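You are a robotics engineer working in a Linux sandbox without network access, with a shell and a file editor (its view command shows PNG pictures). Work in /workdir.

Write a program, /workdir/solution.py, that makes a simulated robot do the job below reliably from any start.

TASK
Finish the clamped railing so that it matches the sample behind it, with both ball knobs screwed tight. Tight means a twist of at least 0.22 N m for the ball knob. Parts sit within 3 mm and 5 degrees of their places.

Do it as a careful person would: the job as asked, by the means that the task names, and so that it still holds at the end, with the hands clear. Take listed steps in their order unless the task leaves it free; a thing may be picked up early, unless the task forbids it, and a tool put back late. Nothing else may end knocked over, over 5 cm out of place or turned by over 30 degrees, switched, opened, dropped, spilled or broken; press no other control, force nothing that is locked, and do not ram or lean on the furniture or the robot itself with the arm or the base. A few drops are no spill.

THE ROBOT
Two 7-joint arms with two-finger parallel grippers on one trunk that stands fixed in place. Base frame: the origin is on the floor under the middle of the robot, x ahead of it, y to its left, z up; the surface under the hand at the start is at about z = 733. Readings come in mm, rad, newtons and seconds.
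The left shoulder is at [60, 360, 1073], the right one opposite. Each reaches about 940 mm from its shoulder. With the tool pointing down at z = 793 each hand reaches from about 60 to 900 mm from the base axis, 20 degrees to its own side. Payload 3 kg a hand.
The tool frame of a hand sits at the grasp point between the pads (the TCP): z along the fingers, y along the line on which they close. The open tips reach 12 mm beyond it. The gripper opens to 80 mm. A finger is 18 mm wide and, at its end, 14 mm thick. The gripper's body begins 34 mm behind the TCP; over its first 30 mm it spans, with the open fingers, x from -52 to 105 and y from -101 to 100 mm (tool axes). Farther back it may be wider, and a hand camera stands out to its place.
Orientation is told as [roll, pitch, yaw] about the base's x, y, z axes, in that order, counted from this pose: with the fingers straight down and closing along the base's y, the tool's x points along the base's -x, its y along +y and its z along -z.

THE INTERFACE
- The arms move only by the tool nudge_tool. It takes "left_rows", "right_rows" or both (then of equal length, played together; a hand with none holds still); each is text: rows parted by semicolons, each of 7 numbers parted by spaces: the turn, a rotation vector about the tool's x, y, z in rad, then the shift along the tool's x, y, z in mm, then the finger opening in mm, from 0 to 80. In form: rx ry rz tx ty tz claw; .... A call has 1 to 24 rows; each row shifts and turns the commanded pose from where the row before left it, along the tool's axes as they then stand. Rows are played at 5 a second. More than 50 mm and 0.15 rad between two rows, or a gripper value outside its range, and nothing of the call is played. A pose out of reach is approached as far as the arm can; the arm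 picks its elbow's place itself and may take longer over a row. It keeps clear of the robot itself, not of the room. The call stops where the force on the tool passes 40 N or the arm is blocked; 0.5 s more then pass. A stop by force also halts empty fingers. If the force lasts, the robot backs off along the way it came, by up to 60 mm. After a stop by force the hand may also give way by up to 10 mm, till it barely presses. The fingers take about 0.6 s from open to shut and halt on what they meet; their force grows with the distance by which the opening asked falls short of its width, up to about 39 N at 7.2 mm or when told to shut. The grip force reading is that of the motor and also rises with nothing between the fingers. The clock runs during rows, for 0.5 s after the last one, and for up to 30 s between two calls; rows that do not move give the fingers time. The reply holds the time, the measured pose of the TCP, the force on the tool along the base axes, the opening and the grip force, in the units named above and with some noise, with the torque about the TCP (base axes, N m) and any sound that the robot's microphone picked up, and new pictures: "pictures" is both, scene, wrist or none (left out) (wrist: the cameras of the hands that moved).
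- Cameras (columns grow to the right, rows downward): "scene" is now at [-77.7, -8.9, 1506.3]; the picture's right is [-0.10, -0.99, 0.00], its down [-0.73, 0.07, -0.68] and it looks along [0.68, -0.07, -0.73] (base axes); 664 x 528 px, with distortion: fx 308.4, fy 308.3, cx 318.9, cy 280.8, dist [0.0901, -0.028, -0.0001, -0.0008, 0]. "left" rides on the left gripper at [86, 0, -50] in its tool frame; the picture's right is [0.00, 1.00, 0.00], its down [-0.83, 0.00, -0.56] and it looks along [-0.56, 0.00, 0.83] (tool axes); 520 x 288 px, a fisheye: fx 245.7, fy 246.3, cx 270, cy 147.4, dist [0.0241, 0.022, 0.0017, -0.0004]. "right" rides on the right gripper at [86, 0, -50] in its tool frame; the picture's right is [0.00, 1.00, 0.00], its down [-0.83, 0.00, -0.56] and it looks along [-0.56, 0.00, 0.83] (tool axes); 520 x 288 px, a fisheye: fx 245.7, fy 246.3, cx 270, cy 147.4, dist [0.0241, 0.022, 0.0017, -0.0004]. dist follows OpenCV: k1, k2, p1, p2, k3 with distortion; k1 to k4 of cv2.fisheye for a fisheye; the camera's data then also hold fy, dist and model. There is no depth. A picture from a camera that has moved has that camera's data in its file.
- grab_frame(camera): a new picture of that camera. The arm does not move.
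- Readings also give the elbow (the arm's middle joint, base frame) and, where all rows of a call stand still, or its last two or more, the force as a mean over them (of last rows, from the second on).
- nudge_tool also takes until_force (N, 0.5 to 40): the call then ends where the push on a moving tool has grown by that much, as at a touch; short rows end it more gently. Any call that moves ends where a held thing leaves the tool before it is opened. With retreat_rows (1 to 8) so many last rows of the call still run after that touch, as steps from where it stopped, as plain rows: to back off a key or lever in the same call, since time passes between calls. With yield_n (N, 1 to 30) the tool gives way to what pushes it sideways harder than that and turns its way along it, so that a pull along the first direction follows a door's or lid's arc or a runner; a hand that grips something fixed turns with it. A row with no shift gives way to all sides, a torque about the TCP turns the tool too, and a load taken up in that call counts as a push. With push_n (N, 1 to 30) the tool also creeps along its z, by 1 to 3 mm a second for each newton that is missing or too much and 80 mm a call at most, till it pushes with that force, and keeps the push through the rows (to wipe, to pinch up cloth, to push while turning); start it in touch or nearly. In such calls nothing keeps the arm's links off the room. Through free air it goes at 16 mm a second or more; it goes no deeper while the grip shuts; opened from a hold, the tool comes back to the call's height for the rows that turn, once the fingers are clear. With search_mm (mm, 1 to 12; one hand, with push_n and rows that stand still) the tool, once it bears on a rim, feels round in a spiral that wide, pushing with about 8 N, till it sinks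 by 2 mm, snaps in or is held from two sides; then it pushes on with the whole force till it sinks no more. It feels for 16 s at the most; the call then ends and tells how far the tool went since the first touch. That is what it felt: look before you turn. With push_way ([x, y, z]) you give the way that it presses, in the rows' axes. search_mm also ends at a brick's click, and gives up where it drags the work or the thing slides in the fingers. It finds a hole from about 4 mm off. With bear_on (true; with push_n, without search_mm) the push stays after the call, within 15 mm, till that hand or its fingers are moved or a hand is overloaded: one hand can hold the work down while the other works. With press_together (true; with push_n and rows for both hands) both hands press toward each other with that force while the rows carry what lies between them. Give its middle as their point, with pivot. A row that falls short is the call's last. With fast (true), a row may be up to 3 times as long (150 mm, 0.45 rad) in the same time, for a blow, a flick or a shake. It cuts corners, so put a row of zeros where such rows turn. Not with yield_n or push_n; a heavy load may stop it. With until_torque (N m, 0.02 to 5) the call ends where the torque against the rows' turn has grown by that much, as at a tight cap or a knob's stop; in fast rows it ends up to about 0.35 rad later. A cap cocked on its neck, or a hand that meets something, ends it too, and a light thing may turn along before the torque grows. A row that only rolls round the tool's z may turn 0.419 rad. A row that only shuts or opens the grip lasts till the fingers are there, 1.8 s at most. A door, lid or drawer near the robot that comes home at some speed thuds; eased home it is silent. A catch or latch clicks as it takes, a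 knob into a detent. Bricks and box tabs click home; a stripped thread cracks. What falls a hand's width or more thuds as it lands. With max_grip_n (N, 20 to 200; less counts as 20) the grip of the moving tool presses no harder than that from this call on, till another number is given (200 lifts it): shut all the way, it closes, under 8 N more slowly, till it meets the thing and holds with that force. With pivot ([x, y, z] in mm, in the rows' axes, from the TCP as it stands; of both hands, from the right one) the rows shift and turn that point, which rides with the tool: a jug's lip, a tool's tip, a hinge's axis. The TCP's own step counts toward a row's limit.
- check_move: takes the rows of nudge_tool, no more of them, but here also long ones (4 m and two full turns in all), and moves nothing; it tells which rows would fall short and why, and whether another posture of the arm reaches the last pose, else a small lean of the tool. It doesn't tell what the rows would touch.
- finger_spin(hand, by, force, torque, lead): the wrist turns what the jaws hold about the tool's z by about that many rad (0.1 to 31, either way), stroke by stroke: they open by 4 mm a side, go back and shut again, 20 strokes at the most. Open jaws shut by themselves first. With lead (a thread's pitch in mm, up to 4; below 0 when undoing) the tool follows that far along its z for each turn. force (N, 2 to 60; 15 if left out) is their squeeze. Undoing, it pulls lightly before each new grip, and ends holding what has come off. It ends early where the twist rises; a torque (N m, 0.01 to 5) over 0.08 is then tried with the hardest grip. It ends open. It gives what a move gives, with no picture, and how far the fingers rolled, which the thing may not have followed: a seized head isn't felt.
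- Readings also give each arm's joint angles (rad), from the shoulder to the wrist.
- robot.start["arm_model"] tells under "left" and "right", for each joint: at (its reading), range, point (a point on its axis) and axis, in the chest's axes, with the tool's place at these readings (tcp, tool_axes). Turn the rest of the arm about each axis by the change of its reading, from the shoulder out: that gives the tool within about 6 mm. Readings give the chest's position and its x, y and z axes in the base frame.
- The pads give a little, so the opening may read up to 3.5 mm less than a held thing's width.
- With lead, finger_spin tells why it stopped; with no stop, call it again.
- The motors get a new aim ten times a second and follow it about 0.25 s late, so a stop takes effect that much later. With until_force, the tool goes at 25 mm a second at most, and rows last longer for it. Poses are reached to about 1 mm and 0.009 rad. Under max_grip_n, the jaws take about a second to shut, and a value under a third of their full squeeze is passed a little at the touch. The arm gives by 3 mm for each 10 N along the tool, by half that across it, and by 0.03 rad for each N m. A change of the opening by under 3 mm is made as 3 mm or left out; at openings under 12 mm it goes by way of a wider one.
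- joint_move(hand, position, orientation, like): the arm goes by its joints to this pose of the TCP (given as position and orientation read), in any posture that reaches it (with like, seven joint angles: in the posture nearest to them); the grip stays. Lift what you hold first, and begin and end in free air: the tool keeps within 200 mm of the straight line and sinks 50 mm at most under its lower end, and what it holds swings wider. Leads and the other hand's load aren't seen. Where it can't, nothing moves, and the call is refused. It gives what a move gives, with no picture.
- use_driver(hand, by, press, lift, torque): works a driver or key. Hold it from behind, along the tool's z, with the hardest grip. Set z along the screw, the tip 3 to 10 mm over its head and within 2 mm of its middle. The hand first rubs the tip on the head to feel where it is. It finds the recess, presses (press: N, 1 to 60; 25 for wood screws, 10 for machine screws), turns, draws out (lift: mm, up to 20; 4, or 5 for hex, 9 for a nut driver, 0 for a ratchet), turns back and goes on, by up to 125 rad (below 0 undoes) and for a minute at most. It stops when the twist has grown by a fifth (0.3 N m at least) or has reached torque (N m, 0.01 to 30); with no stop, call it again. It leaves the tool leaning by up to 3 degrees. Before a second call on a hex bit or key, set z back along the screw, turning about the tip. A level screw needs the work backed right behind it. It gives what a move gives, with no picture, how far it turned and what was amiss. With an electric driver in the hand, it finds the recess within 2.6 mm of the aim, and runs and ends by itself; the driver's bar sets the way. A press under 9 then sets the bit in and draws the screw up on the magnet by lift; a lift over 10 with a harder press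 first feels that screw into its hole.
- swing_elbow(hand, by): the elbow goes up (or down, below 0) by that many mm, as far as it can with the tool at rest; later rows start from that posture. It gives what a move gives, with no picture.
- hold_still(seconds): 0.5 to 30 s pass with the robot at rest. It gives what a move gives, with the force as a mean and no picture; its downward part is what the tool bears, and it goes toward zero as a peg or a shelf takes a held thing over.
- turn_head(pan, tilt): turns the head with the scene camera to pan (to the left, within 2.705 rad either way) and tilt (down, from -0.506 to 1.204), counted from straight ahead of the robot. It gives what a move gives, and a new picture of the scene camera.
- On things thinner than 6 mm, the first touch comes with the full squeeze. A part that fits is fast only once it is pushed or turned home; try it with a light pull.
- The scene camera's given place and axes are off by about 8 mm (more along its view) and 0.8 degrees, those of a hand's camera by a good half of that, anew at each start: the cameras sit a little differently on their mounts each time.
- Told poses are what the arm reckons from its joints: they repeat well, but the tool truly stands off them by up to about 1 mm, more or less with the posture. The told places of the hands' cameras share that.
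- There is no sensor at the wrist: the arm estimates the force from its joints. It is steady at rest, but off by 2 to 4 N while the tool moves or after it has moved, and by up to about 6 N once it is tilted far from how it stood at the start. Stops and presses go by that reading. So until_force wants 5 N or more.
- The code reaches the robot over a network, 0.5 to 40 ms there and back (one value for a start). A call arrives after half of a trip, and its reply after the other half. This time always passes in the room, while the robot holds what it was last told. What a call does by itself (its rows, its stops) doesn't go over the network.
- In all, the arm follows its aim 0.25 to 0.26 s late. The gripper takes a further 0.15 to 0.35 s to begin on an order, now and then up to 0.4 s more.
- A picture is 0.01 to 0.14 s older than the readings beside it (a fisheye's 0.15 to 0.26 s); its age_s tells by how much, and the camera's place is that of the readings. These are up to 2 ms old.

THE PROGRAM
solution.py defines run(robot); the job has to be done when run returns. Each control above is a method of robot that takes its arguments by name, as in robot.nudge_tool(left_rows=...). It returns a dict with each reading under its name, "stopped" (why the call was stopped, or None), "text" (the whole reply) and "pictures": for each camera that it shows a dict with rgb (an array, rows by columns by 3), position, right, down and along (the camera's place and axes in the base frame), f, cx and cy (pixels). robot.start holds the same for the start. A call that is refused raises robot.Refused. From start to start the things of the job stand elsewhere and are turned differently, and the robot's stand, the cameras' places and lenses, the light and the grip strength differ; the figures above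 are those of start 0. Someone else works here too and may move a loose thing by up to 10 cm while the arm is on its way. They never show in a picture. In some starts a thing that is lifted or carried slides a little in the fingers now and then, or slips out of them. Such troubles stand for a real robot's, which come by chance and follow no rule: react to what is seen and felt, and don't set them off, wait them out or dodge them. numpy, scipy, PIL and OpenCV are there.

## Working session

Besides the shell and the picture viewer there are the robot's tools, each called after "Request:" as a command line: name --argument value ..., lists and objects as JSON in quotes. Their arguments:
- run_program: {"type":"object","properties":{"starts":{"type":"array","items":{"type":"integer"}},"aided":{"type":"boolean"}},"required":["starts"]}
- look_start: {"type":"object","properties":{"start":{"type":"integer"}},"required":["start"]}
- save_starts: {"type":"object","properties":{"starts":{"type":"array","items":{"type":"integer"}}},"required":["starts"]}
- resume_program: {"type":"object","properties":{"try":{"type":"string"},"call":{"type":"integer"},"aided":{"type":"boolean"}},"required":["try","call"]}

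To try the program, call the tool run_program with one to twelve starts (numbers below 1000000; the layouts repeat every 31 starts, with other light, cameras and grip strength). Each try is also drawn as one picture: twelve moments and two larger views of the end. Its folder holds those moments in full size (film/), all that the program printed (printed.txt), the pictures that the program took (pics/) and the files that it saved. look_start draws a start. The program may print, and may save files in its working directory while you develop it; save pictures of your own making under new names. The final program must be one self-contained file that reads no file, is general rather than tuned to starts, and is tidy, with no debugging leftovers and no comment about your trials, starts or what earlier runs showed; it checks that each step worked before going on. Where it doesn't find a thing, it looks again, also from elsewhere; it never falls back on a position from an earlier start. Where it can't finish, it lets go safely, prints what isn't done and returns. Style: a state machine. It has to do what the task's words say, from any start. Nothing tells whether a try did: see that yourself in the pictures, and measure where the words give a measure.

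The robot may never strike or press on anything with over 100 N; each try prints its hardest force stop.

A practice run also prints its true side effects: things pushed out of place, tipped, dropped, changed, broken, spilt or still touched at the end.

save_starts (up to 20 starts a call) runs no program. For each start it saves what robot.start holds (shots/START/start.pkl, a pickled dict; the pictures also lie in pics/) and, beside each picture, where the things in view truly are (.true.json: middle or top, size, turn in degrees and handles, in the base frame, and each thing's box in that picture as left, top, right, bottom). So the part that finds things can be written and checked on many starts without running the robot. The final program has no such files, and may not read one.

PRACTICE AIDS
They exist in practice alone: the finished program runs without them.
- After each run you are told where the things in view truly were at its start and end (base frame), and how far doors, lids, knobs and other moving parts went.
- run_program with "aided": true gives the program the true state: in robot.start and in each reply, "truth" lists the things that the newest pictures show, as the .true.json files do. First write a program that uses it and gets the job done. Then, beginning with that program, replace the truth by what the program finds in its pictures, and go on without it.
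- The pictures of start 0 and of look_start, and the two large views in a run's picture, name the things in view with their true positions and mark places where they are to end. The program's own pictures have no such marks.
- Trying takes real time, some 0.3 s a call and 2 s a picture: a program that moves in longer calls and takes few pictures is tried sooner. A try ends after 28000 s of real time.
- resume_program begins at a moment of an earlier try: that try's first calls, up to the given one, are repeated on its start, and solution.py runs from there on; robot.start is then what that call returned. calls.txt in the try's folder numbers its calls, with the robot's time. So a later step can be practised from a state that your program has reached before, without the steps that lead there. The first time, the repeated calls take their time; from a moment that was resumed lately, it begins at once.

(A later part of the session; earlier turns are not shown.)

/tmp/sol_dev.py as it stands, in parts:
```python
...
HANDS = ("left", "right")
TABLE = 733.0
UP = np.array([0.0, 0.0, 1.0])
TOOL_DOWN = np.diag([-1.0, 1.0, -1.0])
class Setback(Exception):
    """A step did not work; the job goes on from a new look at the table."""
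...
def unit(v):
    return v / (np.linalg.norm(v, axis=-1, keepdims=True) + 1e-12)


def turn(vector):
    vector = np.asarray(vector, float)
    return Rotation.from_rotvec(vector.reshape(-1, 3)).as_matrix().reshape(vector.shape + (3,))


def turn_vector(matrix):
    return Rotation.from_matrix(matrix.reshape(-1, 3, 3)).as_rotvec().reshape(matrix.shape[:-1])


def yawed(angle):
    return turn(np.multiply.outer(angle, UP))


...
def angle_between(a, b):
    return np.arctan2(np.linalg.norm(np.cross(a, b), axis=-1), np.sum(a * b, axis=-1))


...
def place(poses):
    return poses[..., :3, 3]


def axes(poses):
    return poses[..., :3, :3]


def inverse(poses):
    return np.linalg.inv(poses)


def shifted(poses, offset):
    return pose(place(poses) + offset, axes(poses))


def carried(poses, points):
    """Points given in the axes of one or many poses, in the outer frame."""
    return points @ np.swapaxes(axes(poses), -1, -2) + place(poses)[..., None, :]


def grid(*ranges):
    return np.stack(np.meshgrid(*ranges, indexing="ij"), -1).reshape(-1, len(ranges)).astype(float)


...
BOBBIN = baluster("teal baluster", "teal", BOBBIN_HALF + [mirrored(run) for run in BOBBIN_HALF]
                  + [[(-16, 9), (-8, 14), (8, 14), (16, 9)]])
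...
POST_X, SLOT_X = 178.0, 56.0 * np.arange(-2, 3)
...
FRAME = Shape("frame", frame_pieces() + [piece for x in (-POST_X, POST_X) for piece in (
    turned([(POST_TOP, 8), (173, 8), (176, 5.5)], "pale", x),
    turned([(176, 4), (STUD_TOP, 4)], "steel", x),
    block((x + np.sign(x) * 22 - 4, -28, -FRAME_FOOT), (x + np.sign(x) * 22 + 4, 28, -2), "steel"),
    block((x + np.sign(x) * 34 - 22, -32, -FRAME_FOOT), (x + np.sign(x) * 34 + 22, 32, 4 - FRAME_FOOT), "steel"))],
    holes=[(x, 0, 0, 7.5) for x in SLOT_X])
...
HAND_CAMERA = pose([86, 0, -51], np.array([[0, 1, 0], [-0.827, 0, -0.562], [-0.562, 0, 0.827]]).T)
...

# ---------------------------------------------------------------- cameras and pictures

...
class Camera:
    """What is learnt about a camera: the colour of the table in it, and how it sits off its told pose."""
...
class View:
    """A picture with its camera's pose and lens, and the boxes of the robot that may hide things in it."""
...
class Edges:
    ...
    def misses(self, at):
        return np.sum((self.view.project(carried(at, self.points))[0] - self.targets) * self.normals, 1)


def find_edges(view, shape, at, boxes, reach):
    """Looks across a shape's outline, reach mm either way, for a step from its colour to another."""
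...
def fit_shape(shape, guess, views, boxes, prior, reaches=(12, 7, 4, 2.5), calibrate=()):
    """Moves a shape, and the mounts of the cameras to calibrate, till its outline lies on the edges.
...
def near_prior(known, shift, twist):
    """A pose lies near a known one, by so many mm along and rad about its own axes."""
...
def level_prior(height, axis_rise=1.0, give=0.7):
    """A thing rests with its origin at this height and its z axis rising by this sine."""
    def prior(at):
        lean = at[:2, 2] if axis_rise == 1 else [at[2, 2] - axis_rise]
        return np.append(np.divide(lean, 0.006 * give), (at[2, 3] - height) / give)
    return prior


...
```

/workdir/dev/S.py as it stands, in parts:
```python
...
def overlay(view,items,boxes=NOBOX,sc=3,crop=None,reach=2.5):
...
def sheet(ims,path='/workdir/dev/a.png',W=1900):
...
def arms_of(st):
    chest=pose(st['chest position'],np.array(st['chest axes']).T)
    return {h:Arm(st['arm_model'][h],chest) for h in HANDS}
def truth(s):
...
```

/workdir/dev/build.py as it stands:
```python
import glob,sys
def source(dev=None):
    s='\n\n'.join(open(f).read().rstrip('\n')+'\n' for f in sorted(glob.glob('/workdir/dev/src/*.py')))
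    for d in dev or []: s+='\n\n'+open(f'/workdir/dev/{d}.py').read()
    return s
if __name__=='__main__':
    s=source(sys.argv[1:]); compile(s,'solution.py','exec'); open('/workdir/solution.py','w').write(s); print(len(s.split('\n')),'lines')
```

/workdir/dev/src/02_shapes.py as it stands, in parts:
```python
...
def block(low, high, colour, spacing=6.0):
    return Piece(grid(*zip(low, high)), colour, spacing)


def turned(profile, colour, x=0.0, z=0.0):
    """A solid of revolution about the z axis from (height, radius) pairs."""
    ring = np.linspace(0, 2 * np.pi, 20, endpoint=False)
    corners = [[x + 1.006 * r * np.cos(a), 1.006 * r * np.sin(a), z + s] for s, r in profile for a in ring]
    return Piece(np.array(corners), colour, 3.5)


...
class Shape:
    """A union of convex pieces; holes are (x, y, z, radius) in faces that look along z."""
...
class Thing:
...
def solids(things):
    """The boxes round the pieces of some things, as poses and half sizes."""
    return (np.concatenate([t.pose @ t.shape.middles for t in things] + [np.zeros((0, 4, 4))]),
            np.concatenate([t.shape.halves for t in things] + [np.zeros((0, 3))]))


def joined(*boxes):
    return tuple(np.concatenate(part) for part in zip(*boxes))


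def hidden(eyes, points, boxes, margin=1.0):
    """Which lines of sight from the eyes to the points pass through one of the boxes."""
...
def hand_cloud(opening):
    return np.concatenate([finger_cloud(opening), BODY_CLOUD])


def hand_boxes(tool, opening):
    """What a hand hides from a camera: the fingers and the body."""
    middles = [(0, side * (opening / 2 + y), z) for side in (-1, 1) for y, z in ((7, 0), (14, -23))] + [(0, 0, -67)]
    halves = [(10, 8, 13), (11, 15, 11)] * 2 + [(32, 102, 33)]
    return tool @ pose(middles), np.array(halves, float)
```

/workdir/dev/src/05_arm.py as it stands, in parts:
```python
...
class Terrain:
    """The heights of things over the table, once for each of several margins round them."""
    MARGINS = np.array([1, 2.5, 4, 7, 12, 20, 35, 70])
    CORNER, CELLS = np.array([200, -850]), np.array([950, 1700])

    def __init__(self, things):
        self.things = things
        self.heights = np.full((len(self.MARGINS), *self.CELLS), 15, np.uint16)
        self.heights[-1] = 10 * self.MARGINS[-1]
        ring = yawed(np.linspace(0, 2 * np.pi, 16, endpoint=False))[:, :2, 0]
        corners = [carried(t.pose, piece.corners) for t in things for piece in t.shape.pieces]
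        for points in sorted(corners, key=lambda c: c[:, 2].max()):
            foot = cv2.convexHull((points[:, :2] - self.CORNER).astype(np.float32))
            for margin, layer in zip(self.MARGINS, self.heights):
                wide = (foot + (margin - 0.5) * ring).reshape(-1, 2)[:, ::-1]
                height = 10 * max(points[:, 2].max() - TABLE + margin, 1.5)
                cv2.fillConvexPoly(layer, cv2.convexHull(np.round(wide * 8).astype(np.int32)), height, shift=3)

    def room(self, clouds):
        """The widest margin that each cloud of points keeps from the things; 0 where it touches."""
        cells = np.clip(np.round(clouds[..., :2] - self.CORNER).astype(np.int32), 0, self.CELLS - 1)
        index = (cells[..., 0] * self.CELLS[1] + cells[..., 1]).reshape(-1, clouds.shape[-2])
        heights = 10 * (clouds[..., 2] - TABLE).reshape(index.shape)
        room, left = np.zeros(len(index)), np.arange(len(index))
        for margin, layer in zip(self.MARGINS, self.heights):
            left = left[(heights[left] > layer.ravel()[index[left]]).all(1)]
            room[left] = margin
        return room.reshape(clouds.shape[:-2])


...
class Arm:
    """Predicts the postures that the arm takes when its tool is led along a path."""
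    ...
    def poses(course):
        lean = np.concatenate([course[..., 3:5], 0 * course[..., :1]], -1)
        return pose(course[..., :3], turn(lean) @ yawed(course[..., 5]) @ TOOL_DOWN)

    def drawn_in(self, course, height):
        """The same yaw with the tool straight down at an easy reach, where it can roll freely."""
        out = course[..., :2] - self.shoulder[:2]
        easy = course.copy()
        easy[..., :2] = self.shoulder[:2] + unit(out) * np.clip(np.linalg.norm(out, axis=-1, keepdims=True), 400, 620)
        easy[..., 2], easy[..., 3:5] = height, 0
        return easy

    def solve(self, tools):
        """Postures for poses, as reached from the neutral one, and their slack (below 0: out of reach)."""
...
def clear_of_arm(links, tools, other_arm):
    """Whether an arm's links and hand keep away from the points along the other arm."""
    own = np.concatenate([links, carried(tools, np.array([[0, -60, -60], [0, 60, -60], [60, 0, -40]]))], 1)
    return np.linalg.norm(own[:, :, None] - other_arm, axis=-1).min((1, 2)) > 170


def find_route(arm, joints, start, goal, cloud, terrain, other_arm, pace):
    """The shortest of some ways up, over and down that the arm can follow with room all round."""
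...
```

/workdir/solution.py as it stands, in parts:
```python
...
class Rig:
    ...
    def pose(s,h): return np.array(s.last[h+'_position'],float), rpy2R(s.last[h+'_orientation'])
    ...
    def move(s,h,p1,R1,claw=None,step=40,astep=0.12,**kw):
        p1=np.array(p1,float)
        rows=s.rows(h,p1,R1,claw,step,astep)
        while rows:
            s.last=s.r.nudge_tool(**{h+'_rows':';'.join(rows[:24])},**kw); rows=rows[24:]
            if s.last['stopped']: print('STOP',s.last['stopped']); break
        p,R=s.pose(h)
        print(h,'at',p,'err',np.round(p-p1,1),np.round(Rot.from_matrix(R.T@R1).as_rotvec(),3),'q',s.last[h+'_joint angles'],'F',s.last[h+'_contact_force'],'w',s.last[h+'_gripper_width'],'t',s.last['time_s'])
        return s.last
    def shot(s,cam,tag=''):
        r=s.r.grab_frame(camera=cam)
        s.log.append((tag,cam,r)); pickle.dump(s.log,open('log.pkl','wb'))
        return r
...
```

```bash
cd /workdir/dev/src
sed -i 's/np.array(\[200, -850\]), np.array(\[950, 1700\])/np.array([200, -1000]), np.array([1000, 1900])/' 05_arm.py
cat > 07_rig.py <<'E'
# ---------------------------------------------------------------- the robot

FREE_PACE, LOADED_PACE, SLOW_PACE = (40, 0.13), (28, 0.1), (10, 0.05)


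class Rig:
    """Keeps the readings and the commanded poses, and turns paths into rows."""

    def __init__(self, robot):
        self.robot, self.readings = robot, dict(robot.start)
        chest = pose(self.readings["chest position"], np.array(self.readings["chest axes"]).T)
        self.arms = {hand: Arm(self.readings["arm_model"][hand], chest) for hand in HANDS}
        self.cameras = {name: Camera(np.repeat([5, 0.009] if name in HANDS else [10, 0.015], 3))
                        for name in HANDS + ("scene",)}
        self.aims = {hand: self.tool(hand) for hand in HANDS}
        self.openings = {hand: min(self.width(hand), 80) for hand in HANDS}
        self.first_views = {name: self.view(name, picture) for name, picture in self.readings["pictures"].items()}

    def call(self, control, **arguments):
        try:
            reply = getattr(self.robot, control)(**arguments)
        except self.robot.Refused as refusal:
            raise Setback(f"{control} was refused: {refusal}") from None
        self.readings.update(reply)
        return reply

    def tool(self, hand):
        rotation = Rotation.from_euler("xyz", self.readings[f"{hand}_orientation"]).as_matrix()
        return pose(self.readings[f"{hand}_position"], rotation @ TOOL_DOWN)

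    def joints(self, hand):
        return np.array(self.readings[f"{hand}_joint angles"], float)

    def width(self, hand):
        return self.readings[f"{hand}_gripper_width"]

    def force(self, hand):
        return np.array(self.readings[f"{hand}_contact_force"], float)

    def other_arm(self, hand):
        """Points along the arm and across the hand that is not this one."""
        other = HANDS[hand == "left"]
        across = carried(self.tool(other), np.array([[0, -60, -60], [0, 60, -60], [60, 0, -40]]))
        return np.concatenate([self.arms[other].links(self.joints(other)[None])[0], across])

    def view(self, name, picture):
        boxes = [hand_boxes(self.tool(hand), self.width(hand)) for hand in HANDS]
        for hand in set(HANDS) - {name}:
            arm = self.arms[hand]
            links = arm.links(self.joints(hand)[None])[0]
            links = np.concatenate([links, np.linspace(arm.shoulder, links[0], 4)[:-1]])
            boxes += [(pose(links), np.full((len(links), 3), 65.0)),
                      (self.tool(hand)[None] @ pose([70, 0, -60]), np.array([[40.0, 18, 28]]))]
        return View(picture, self.cameras[name], joined(*boxes))

    def look(self, name):
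        return self.view(name, self.call("grab_frame", camera=name)["pictures"][name])

    def settle_aim(self, hand, aim):
        """The commanded pose cannot be far from the measured one; after a stop it is not known otherwise."""
        tool = self.tool(hand)
        gap = inverse(tool) @ aim
        shift, spin = place(gap), turn_vector(axes(gap))
        believed = np.linalg.norm(shift) < 2.5 and np.linalg.norm(spin) < 0.02
        self.aims[hand] = tool @ pose(np.clip(shift, -0.8, 0.8), turn(np.clip(spin, -0.005, 0.005))) if believed else tool

    def play(self, hand, path, opening=None, **options):
        """Leads the tool through some poses and lets it come to rest; gives why it stopped, if it did."""
        if opening is not None:
            self.openings[hand] = float(np.clip(opening, 0, 80))
        path = list(path)
        path += [path[-1] if path else self.aims[hand]] * 2
        while path:
            part, path = path[:24], path[24:]
            steps = inverse(np.array([self.aims[hand]] + part[:-1])) @ np.array(part)
            rows = "; ".join(" ".join(f"{x:.5f}" for x in (*spin, *shift, self.openings[hand]))
                             for spin, shift in zip(turn_vector(axes(steps)), place(steps)))
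            stopped = self.call("nudge_tool", **{f"{hand}_rows": rows}, **options)["stopped"]
            self.settle_aim(hand, self.tool(hand) if stopped else part[-1])
            if stopped:
                return stopped
        return None

    def glide(self, hand, goal, pace=SLOW_PACE, **options):
        """A straight move; gives why it stopped, if it did."""
        start = self.aims[hand]
        shift, spin = place(goal) - place(start), turn_vector(axes(goal) @ axes(start).T)
        count = int(np.ceil(max(np.linalg.norm(shift) / pace[0], np.linalg.norm(spin) / pace[1], 1)))
        shares = np.arange(1, count + 1)[:, None] / count
        return self.play(hand, pose(place(start) + shares * shift, turn(shares * spin) @ axes(start)), **options)

    def miss(self, hand, goal):
        """How far the tool is from a pose, with 0.01 rad counted as 1 mm."""
        gap = inverse(goal) @ self.tool(hand)
        return max(np.linalg.norm(place(gap)), 100 * np.linalg.norm(turn_vector(axes(gap))))

    def route(self, hand, goal, terrain, load=None):
        cloud = hand_cloud(self.width(hand))
        if load is not None:
            cloud = np.concatenate([cloud, load])
        return find_route(self.arms[hand], self.joints(hand), self.aims[hand], goal, cloud, terrain,
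                          self.other_arm(hand), FREE_PACE if load is None else LOADED_PACE)

    def travel(self, hand, goal, terrain, load=None, opening=None):
        """Takes the hand, and the points of its load, to a pose through free air; False if there is no way."""
        path = self.route(hand, goal, terrain, load)
        if path is None:
            return False
        stopped = self.play(hand, path, opening)
        if not stopped and 2 < self.miss(hand, goal) < 40:
            stopped = self.glide(hand, goal)
        if stopped or self.miss(hand, goal) > 4:
            raise Setback(f"the {hand} hand did not get there: {stopped or 'it fell short'}")
        return True

    def rest_pose(self, hand):
        arm = self.arms[hand]
        side = np.sign(arm.shoulder[1])
        return arm.poses(np.array([arm.shoulder[0] + 330, arm.shoulder[1] + side * 230, 1140, 0, 0, side * 0.3]))

    def park(self, hand, terrain):
        """Takes a hand to its side of the table, and the arm to an easy posture."""
        rest, arm = self.rest_pose(hand), self.arms[hand]
        easy = arm.solve(rest[None])[0][0]
        if self.miss(hand, rest) > 5 and not self.travel(hand, rest, terrain, opening=80):
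            high = arm.course(self.aims[hand])
            high[:3] = arm.drawn_in(high, 1180)[:3]
            self.glide(hand, shifted(self.aims[hand], 60 * UP), until_force=15)
            self.glide(hand, arm.poses(high), LOADED_PACE)
        if np.abs(self.joints(hand) - easy).max() > 0.25 and place(self.tool(hand))[2] > 1100:
            angles = Rotation.from_matrix(axes(rest) @ TOOL_DOWN).as_euler("xyz")
            self.call("joint_move", hand=hand, position=place(rest).tolist(), orientation=angles.tolist(), like=easy.tolist())
            self.settle_aim(hand, rest)
        if self.miss(hand, rest) > 30:
            raise Setback(f"the {hand} hand did not get back to its side")

    def viewpoints(self, hand, points, distance, terrain, boxes, earlier):
        """Tool poses from which a hand's camera sees some points, best first; unlike the earlier views if it can."""
        arm, target = self.arms[hand], points.mean(0)
        leans = [(0, 0)] + [size * yawed(a)[:2, 0] for size in (0.3, 0.6) for a in np.arange(6) * np.pi / 3]
        course = np.array([[0, 0, 0, *lean, yaw] for lean in leans for yaw in np.arange(12) * np.pi / 6])
        rotations = axes(arm.poses(course))
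        sight = rotations @ unit(np.array([-0.46, 0, 0.89]))
        ranges = distance * np.array([1, 1.25, 1.55, 1.9])[:, None, None]
        tools = pose(target - ranges * sight - rotations @ place(HAND_CAMERA), rotations).reshape(-1, 4, 4)
        tools = tools[(place(tools)[:, 0] > 300) & (terrain.room(carried(tools, hand_cloud(80)[::2])) >= 20)
                      & (place(tools)[:, 2] > TABLE + 90)]
        if len(tools):
            joints, slack = arm.solve(tools)
            links = arm.links(joints)
            tools = tools[(slack > 0.15) & (terrain.room(links) >= 70) & clear_of_arm(links, tools, self.other_arm(hand))]
        if not len(tools):
            return tools
        cameras = tools @ HAND_CAMERA
        x, y, z = np.moveaxis(carried(inverse(cameras), points), -1, 0)
        seen = (np.abs(np.arctan2(x, np.hypot(y, z))) < 0.85) & (np.abs(np.arctan2(y, z) + 0.08) < 0.43)
        seen &= ~hidden(place(cameras)[:, None], points, boxes)
        score = 4 * seen.mean(1) - 1.5 * np.log(np.linalg.norm(place(cameras) - target, axis=1) / distance)
        score -= 0.5 * angle_between(tools[:, :3, 2], -UP)
        score -= np.linalg.norm((arm.course(tools) - arm.course(self.aims[hand])) * [1, 1, 1, 200, 200, 150], axis=1) / 900
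        if earlier:
            apart = [angle_between(place(cameras) - target, view.eye - target)
                     + 0.5 * np.linalg.norm(turn_vector(axes(cameras) @ axes(view.pose).T), axis=1) for view in earlier]
            score += 2 * np.minimum(np.min(apart, axis=0), 1.3)
        return tools[np.argsort(-score)]

    def look_at(self, hand, points, distance, terrain, boxes, earlier=()):
        """A picture of some points by a hand's camera, or None if the hand finds no place for it."""
        for tool in self.viewpoints(hand, points, distance, terrain, boxes, earlier)[:6]:
            if self.travel(hand, tool, terrain, opening=80):
                return self.look(hand)
        return None
E
cat > ../tail_collect.py <<'E'
import pickle
def run(robot):
    rig=Rig(robot); st=robot.start; tr=st['truth']
    te=sorted([x['centre'] for x in tr if x['name'].startswith('teal')])
    F=pose([te[0][0]+30,te[0][1]+310,769],yawed(np.pi/2)); out={'start':st,'views':[]}
    guard=Thing(Shape('x',[block((-450,-400,-36),(450,-130,290),'other',50)]),F)
    fixed=[Thing(FRAME,F),guard]+[true_teal(t) for t in te]
    T=Terrain(fixed); B=solids(fixed[:1])
    raw=rig.view
    def view(name,picture):
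        v=raw(name,picture); out['views'].append((tag,name,picture,v.robot_boxes,{k:x for k,x in rig.readings.items() if k not in('pictures','text','arm_model')})); return v
    rig.view=view
    for h in HANDS: rig.park(h,T)
    tag='scene'; rig.look('scene')
    for h,side in zip(HANDS,(1,-1)):
        vs=[]
        for d in (330,200,280,240):
            tag='cal'; v=rig.look_at(h,carried(F,np.array([[x,0,2] for x in SLOT_X]+[[x,0,190] for x in(-178,178)][:2*(d>300)])),d,T,B,vs); print(h,d,v is not None and place(rig.tool(h)).round(),rig.joints(h),rig.readings['time_s'])
            if v: vs.append(v)
        for tag,xs,ys in (('back',(0,100,200,300),(-48,-90,-160)),('side',(250,370,490),(-120,20,160)),('front',(0,120,240),(50,150,280))):
            v=rig.look_at(h,carried(F,grid(side*np.array(xs),ys,[-20])),330,T,B); print(h,tag,v is not None and place(rig.tool(h)).round(),rig.joints(h),rig.readings['time_s'])
        rig.park(h,T); print('park',rig.joints(h))
    pickle.dump(out,open('views.pkl','wb'))
def true_teal(c): return Thing(BOBBIN,pose(c))
E
cd /workdir; python3 dev/build.py tail_collect
```

```text
1079 lines
```

Request:
run_program --starts '[0,21]' --aided true

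```text
start 0: the program ran to its end; ended at 79 s after 39 calls; force stops 0; side effects: none; picture: runs/013_start0/film.png
truly, at the start (base frame, mm): brown vase baluster middle [463.0, -63.0, 749.0], turned -34.0 degrees; teal bobbin baluster middle [660.0, -410.0, 828.0], turned -90.0 degrees; brown vase baluster middle [792.0, 26.0, 749.0], turned -166.0 degrees; teal bobbin baluster middle [730.0, -410.0, 828.0], turned -90.0 degrees; brown vase baluster middle [820.0, 231.0, 749.0], turned 36.0 degrees; top rail middle [555.0, -91.0, 746.0], turned -84.0 degrees; ball knob middle [497.0, -349.0, 757.0], turned -84.0 degrees; ball knob middle [645.0, -516.0, 757.0], turned -97.0 degrees
truly, at the end (base frame, mm): brown vase baluster middle [463.0, -63.0, 749.0], turned -34.0 degrees; teal bobbin baluster middle [660.0, -410.0, 828.0], turned -90.0 degrees; brown vase baluster middle [792.0, 26.0, 749.0], turned -166.0 degrees; teal bobbin baluster middle [730.0, -410.0, 828.0], turned -90.0 degrees; brown vase baluster middle [820.0, 231.0, 749.0], turned 36.0 degrees; top rail middle [555.0, -91.0, 746.0], turned -84.0 degrees; ball knob middle [497.0, -349.0, 757.0], turned -84.0 degrees; ball knob middle [645.0, -516.0, 757.0], turned -97.0 degrees
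left 330 [ 625. -100. 1068.] [ 0.258  0.702  0.66   1.189 -0.419  1.384  0.881] 14.4
left 200 [696. -97. 898.] [ 0.199  1.178  0.883  0.939 -0.824  1.323 -1.723] 19.6
left 280 [ 660. -106.  971.] [-0.105  0.976  1.107  1.47  -1.089  1.009 -2.995] 23.6
left 240 [678. -32. 920.] [-0.119  0.852  0.813  1.55  -0.424  0.826 -0.321] 31.2
left back [ 738.  140. 1064.] [-0.229  0.681  0.794  1.297 -0.475  1.358 -0.497] 34.1
left side [670. 336. 992.] [-0.812  0.422  0.935  1.916 -0.401  1.002 -1.265] 36.5
left front [530.  86. 992.] [-0.634  0.213  1.19   2.178 -0.255  0.897 -0.86 ] 39.1
park [-0.586 -0.492 -0.017  2.386 -0.009  1.244 -0.302]
right 330 [ 625. -100. 1067.] [-0.089  0.264  0.572  1.784 -0.154  1.14   0.532] 48.7
right 200 [ 695. -103.  897.] [-0.276  0.813  0.824  1.611 -0.674  1.026 -1.861] 53.9
right 280 [661. -34. 960.] [-0.272  0.744  1.021  1.707 -1.038  1.105 -3.07 ] 58.0
right 240 [ 678. -168.  920.] [-0.492  0.614  0.812  1.894 -0.204  0.742 -0.693] 65.6
right back [ 738. -340. 1063.] [-0.538  0.508  0.716  1.517 -0.344  1.246 -0.822] 68.4
right side [ 670. -536.  991.] [-0.944  0.442  0.749  1.817 -0.349  1.018 -1.627] 70.8
right front [ 530. -286.  991.] [-0.885 -0.208  1.031  2.414  0.237  0.848 -1.59 ] 73.4
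park [-0.588 -0.49  -0.017  2.384 -0.01   1.246 -0.3  ]

start 21: the program ran to its end; ended at 77 s after 39 calls; force stops 0; side effects: none; picture: runs/013_start21/film.png
truly, at the start (base frame, mm): brown vase baluster middle [819.0, -222.0, 749.0], turned -64.0 degrees; teal bobbin baluster middle [660.0, -710.0, 828.0], turned -90.0 degrees; brown vase baluster middle [638.0, -215.0, 749.0], turned 149.0 degrees; teal bobbin baluster middle [730.0, -710.0, 828.0], turned -90.0 degrees; brown vase baluster middle [814.0, -58.0, 749.0], turned 51.0 degrees; top rail middle [532.0, -338.0, 746.0], turned -79.0 degrees; ball knob middle [424.0, -552.0, 757.0], turned 60.0 degrees; ball knob middle [515.0, -787.0, 757.0], turned 85.0 degrees
truly, at the end (base frame, mm): brown vase baluster middle [819.0, -222.0, 749.0], turned -64.0 degrees; teal bobbin baluster middle [660.0, -710.0, 828.0], turned -90.0 degrees; brown vase baluster middle [638.0, -215.0, 749.0], turned 149.0 degrees; teal bobbin baluster middle [730.0, -710.0, 828.0], turned -90.0 degrees; brown vase baluster middle [814.0, -58.0, 749.0], turned 51.0 degrees; top rail middle [532.0, -338.0, 746.0], turned -79.0 degrees; ball knob middle [424.0, -552.0, 757.0], turned 60.0 degrees; ball knob middle [515.0, -787.0, 757.0], turned 85.0 degrees
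left 330 [ 657. -217.  992.] [ 0.393  0.878  0.483  1.19   0.154  0.754 -0.496] 15.0
left 200 [ 581. -354.  899.] [ 1.087  1.159 -0.241  0.89  -0.12   0.574  1.133] 19.0
left 280 [ 627. -321.  946.] [ 0.799  1.087  0.19   0.881 -0.583  0.67  -1.405] 24.3
left 240 [ 601. -334.  893.] [ 0.962  1.133 -0.066  0.927 -0.337  0.553  0.141] 28.1
left back [ 608. -205. 1024.] [ 0.895  0.66  -0.112  1.319 -0.019  0.876  0.826] 31.3
left side [670.  36. 992.] [ 0.377  0.511  0.136  1.559 -0.073  1.073 -1.045] 35.3
left front [ 530. -214.  992.] [ 0.731  0.707  0.223  1.25  -0.154  1.199 -0.616] 38.0
park [-0.586 -0.489 -0.021  2.382 -0.005  1.25  -0.3  ]
right 330 [ 624. -400. 1067.] [-0.326  0.061  0.26   2.005 -0.014  1.079 -0.063] 48.3
right 200 [ 696. -404.  897.] [-0.525  0.538  0.497  1.862 -0.34   0.831 -2.468] 53.5
right 280 [ 676. -349.  965.] [-0.607  0.298  0.66   2.108 -0.599  0.614 -3.196] 56.7
right 240 [ 678. -468.  920.] [-0.585  0.478  0.382  1.855  0.15   0.909 -1.382] 63.6
right back [ 737. -640. 1064.] [-0.581  0.644  0.284  1.176 -0.171  1.346 -1.361] 66.5
right side [ 670. -836.  991.] [-0.815  0.878  0.279  0.965 -0.218  1.325 -2.15 ] 68.8
right front [ 530. -586.  991.] [-0.85   0.023  0.403  2.265 -0.01   0.857 -2.011] 71.5
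park [-0.59  -0.492 -0.017  2.386 -0.007  1.248 -0.3  ]
```

```bash
cd /workdir/dev; cat >> S.py <<'E'
def load_views(s):
    f=sorted(glob.glob(f'/workdir/runs/*_start{s}/views.pkl'))[-1]; d=pickle.load(open(f,'rb'))
    class R: start=d['start']
    rig=Rig(R); return rig,[(t,n,View(p,rig.cameras[n],b),r) for t,n,p,b,r in d['views']]
E
cat > t5.py <<'E'
from S import *
for s in (0,21):
    rig,V=load_views(s); F,parts,fixed=truth(s)
    for t,n,v,r in V:
        if n!='scene':
            rig.readings.update(r); d=inverse(rig.tool(n)@HAND_CAMERA)@v.told; print(n[0],place(inverse(rig.tool(n))@v.told).round(1),(turn_vector(axes(d))*1e3).round(1),end=' | ')
    print()
    t0=time.time(); f=fit_shape(FRAME,F,[v for t,n,v,r in V],solids(parts),level_prior(769,give=1),reaches=(14,10,6,4,2.5,2),calibrate=list(rig.cameras.values()))
    print(time.time()-t0,place(f.pose),turn_vector(axes(f.pose))*100,f.support,f.count,f.error)
    for n,c in rig.cameras.items(): print(n,c.offset*[1,1,1,1e3,1e3,1e3],c.white)
    for t,n,v,r in V:
        g=fit_shape(FRAME,f.pose,[v],solids(parts),near_prior(f.pose,5,.002),reaches=(3,2)); print(t,n,place(g.pose)-place(F),round(g.support,2),g.count)
    if s==0: sheet([overlay(v,[(FRAME,f.pose)],sc=1.2) for t,n,v,r in V[1:]]+[overlay(V[0][2],[(FRAME,f.pose)],sc=1)[100:446]])
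E
python3 t5.py
```

```text
l [ 86.8   0.5 -51.5] [-1.8  0.2 -1.2] | l [ 86.   -0.5 -51.3] [-0.2  0.1  0.4] | l [ 85.8   0.3 -51.4] [ 0.1 -0.8 -0.1] | l [ 86.7  -0.5 -51.5] [-0.4  1.3  0.8] | l [ 86.9  -0.3 -51.4] [-0.9  0.6  1.3] | l [ 86.6  -0.7 -51.5] [0.6 0.8 0.4] | l [ 86.4  -0.6 -51.6] [0.7 0.7 0.2] | r [ 85.5   0.5 -51.3] [-1.  -0.3  0.2] | r [ 87.1  -0.7 -51. ] [ 0.8 -1.2 -1.1] | r [ 87.    0.8 -50.6] [-0.1  1.6  0. ] | r [ 85.7  -0.5 -50.7] [-2.1 -1.7 -1.1] | r [ 85.5  -0.4 -50.8] [-1.7 -1.7 -0.6] | r [ 86.   -0.7 -50.6] [-0.  -0.6 -0.2] | r [ 85.9  -0.8 -50.8] [-0.6 -1.1 -0.6] | 
0.9517219066619873 [691.51 -99.06 769.61] [ -0.6    0.06 157.44] 0.8439355385920272 2985 0.5162872235823316
left [-1.25 -5.86 -7.33 -1.84  3.03  3.86] [148.4  142.71 134.72]
right [ 3.95  0.68  4.78  2.03 -0.28 -6.66] [129.2  129.96 123.93]
scene [-1.22  2.34 -9.48 -3.24  3.17  1.66] [136.04 129.86 117.6 ]
scene scene [ 2.22  0.85 -0.08] 0.92 333
cal left [1.33 1.59 1.43] 0.96 333
cal left [ 0.77  0.88 -0.54] 0.71 188
cal left [ 0.17  0.82 -0.01] 0.97 217
cal left [ 1.17  1.07 -1.2 ] 0.95 241
back left [0.45 2.56 1.64] 0.93 162
side left [ 1.46  2.7  -0.41] 0.94 75
front left [1.1  1.95 1.35] 0.94 239
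cal right [1.8  0.48 0.82] 0.95 332
cal right [2.07 0.54 1.58] 0.75 186
cal right [2.36 0.51 0.32] 0.99 222
cal right [1.97 1.3  0.33] 0.89 228
back right [ 1.85 -2.96  2.48] 0.98 169
side right [ 0.87 -1.06 -0.92] 0.92 47
front right [1.48 0.88 0.4 ] 0.95 269
l [ 86.6  -0.1 -51.4] [-1.5  0.8  0.2] | l [ 85.8   0.1 -51.7] [ 0.4  1.3 -1. ] | l [ 86.6   0.  -51.8] [ 0.3 -0.6 -0.2] | l [ 86.4   0.4 -51.7] [-0.8  0.6 -0.3] | l [ 86.4   0.6 -51.4] [-0.9  0.4 -0.2] | l [ 87.   -0.5 -51.5] [1.  0.9 0.5] | l [ 86.7  -0.1 -51.2] [-0.2 -0.  -1. ] | r [ 85.2   0.  -50.8] [-0.7 -0.7 -0.9] | r [ 86.9  -0.2 -50.9] [ 1.4 -0.2 -0.4] | r [ 87.2   0.4 -50.6] [-0.9  1.3 -1.8] | r [ 85.8  -0.9 -50.7] [-0.3  0.4 -0.2] | r [ 85.8  -0.7 -51. ] [-0.4  0.3 -0.4] | r [ 86.7  -1.  -50.9] [-0.2  1.  -1.3] | r [ 86.5  -0.5 -50.7] [-0.1  1.2 -1. ] | 
1.3347699642181396 [ 690.81 -399.07  769.28] [ -0.09   0.02 157.3 ] 0.8776081424936387 3449 0.214401406749838
left [-0.   -4.89 11.28 -5.4   2.4  -0.71] [163.62 153.01 127.16]
right [ 1.79 -1.31 -1.35 -9.12 -2.27  0.93] [139.83 134.82 117.5 ]
scene [ -2.21   3.64   1.82  -3.96   5.27 -14.55] [134.08 120.66 102.8 ]
scene scene [ 1.19  0.72 -0.13] 0.94 329
cal left [1.05 0.75 0.24] 0.89 293
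cal left [0.56 1.3  1.04] 0.98 315
cal left [ 0.84 -1.62 -1.08] 0.95 291
cal left [ 1.41  0.61 -0.53] 0.95 251
back left [ 0.9   0.78 -0.38] 0.95 329
side left [ 1.24  2.5  -1.36] 0.95 72
front left [ 0.78  1.82 -0.15] 0.93 267
cal right [0.8  0.44 0.03] 0.9 310
cal right [1.05 0.76 0.83] 0.75 182
cal right [ 0.77  0.74 -0.19] 0.82 268
cal right [ 0.51 -0.19  1.66] 0.85 221
back right [ 1.   -1.77  2.27] 0.91 157
side right [1.35 0.57 0.73] 0.92 49
front right [ 0.84  1.1  -0.94] 0.92 236
```

View /workdir/dev/a.png

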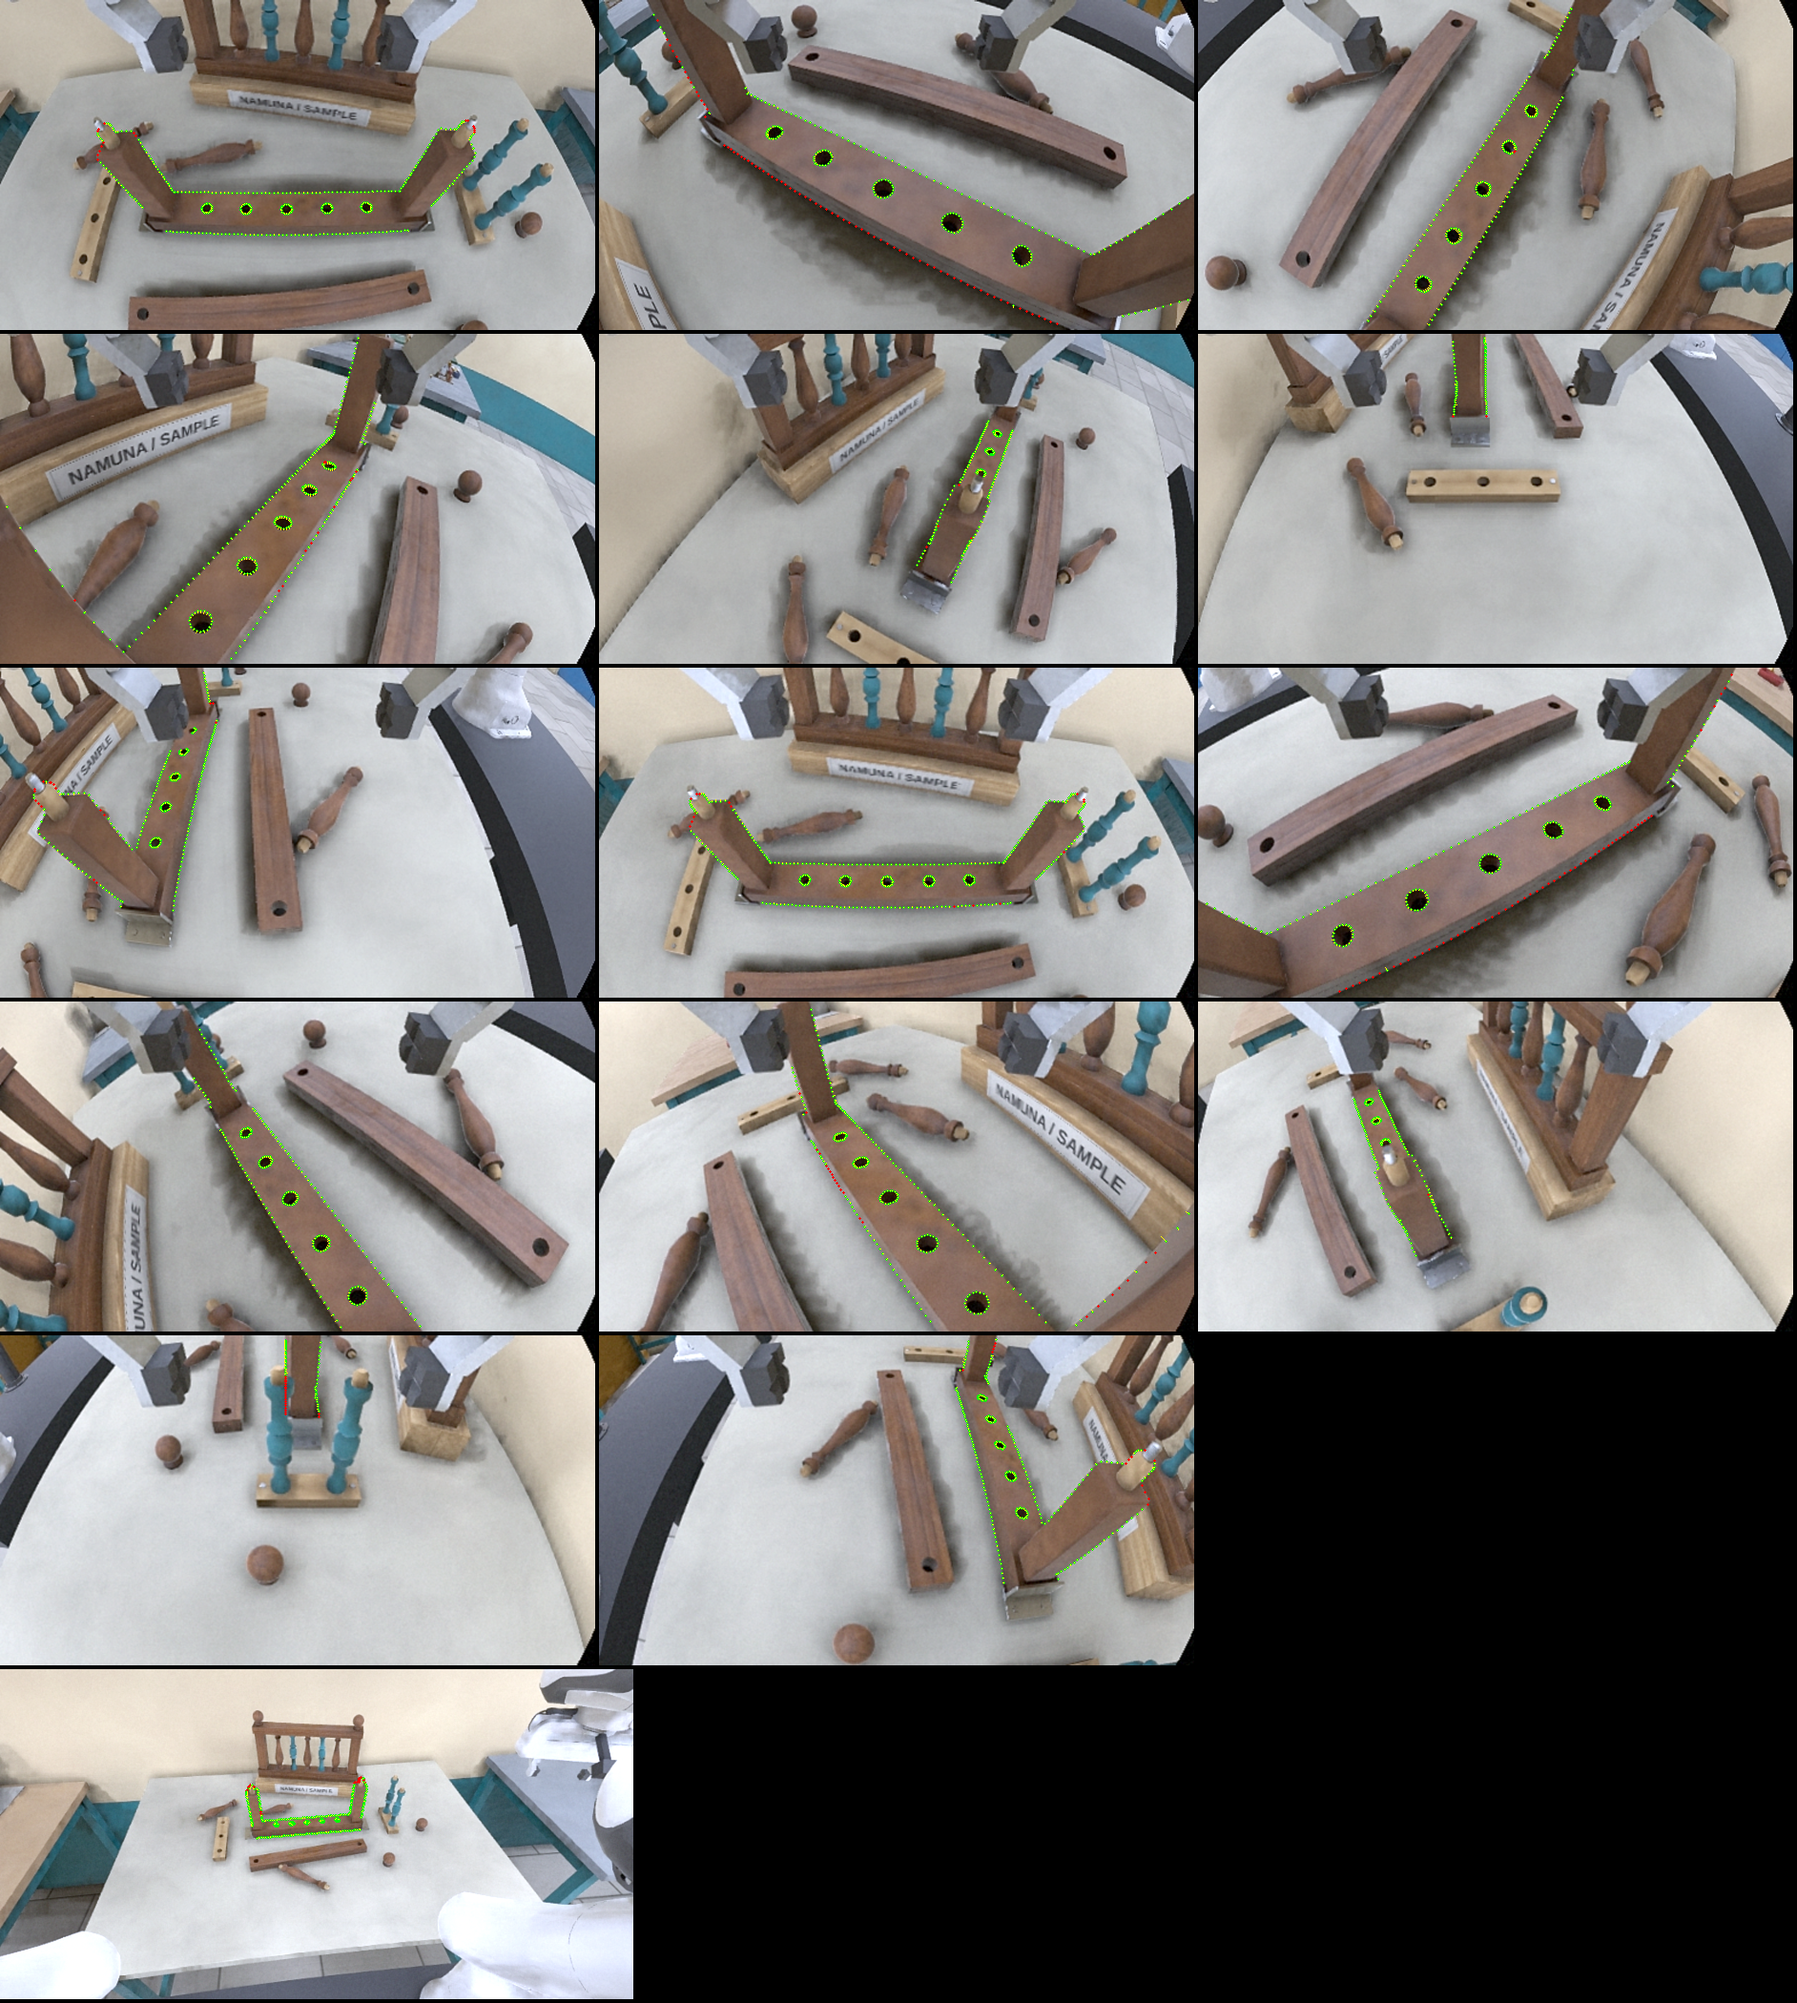

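```bash
cd /workdir/dev; cat > t6.py <<'E'
from S import *
def mk(w=25,h=36,ph=17,px=178,pt=150,pitch=56,r=7.5,tt=176):
    ps=[block((-200,-w,-h),(200,w,0),'brown')]+[block((x-ph,-ph,0),(x+ph,ph,pt),'brown') for x in(-px,px)]
    for x in(-px,px): ps+=[turned([(pt,8),(tt-3,8),(tt,5.5)],'pale',x),turned([(tt,4),(188,4)],'steel',x)]
    return Shape('f',ps+[p for p in FRAME.pieces if p.colour=='steel' and p.low[2]<0],holes=[(k*pitch,0,0,r) for k in range(-2,3)])
D=[]
for s in (0,21):
  for rigid in (0,1):
    rig,V=load_views(s); F,parts,fixed=truth(s); V=V[1:]
    if rigid:
        for t,n,v,r in V: rig.readings.update(r); v.told=rig.tool(n)@HAND_CAMERA
    vs=[v for t,n,v,r in V]; B=solids(parts)
    f=fit_shape(FRAME,F,vs,B,level_prior(769,give=1),reaches=(14,10,6,4,2.5,2),calibrate=[rig.cameras[h] for h in HANDS])
    g=[fit_shape(FRAME,f.pose,[v],B,near_prior(f.pose,5,.0005),reaches=(3,2)) for t,n,v,r in V if t=='cal']
    print(s,rigid,place(f.pose),round(f.support,3),np.std([place(x.pose) for x in g],0))
    if not rigid: D.append((rig,vs,B,f.pose))
def cost(sh):
    c=n=0
    for rig,vs,B,F in D:
        for v in vs:
            g=fit_shape(sh,F,[v],B,near_prior(F,1,.002),reaches=(2,)); e=find_edges(v,sh,g.pose,B,3); m=e.misses(g.pose); c+=(e.weights*np.exp(-m**2/1.)).sum(); n+=len(m)
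    return c/n
for k,vals in dict(w=(24,25,26),h=(33,34,35,36,37),ph=(16,16.5,17,17.5,18),px=(177,178,179,180),pt=(148,150,152),pitch=(55.5,56,56.5),r=(7,7.5,8),tt=(172,174,176,178)).items():
    print(k,[(v,round(float(cost(mk(**{k:v}))),3)) for v in vals])
E
python3 t6.py
```

```text
0 0 [691.51 -99.06 769.67] 0.837 [0.69 0.37 0.9 ]
0 1 [690.92 -99.42 768.43] 0.902 [0.14 0.28 0.47]
21 0 [ 690.8  -399.07  769.3 ] 0.871 [0.24 0.83 0.78]
21 1 [ 690.07 -399.07  769.75] 0.871 [0.5  0.91 0.91]
w [(24, 0.701), (25, 0.773), (26, 0.668)]
h [(33, 0.759), (34, 0.772), (35, 0.778), (36, 0.773), (37, 0.76)]
ph [(16, 0.679), (16.5, 0.73), (17, 0.773), (17.5, 0.759), (18, 0.714)]
px [(177, 0.756), (178, 0.773), (179, 0.768), (180, 0.743)]
pt [(148, 0.77), (150, 0.773), (152, 0.763)]
pitch [(55.5, 0.754), (56, 0.773), (56.5, 0.757)]
r [(7, 0.804), (7.5, 0.773), (8, 0.691)]
tt [(172, 0.776), (174, 0.78), (176, 0.773), (178, 0.768)]
```

```bash
cd /workdir; sed -i "s/; print(h,d,v is not None.*$//; s/; print(h,tag,v is not None.*$//; s/; print('park',rig.joints(h))//" dev/tail_collect.py; python3 dev/build.py tail_collect
```

```text
1079 lines
```

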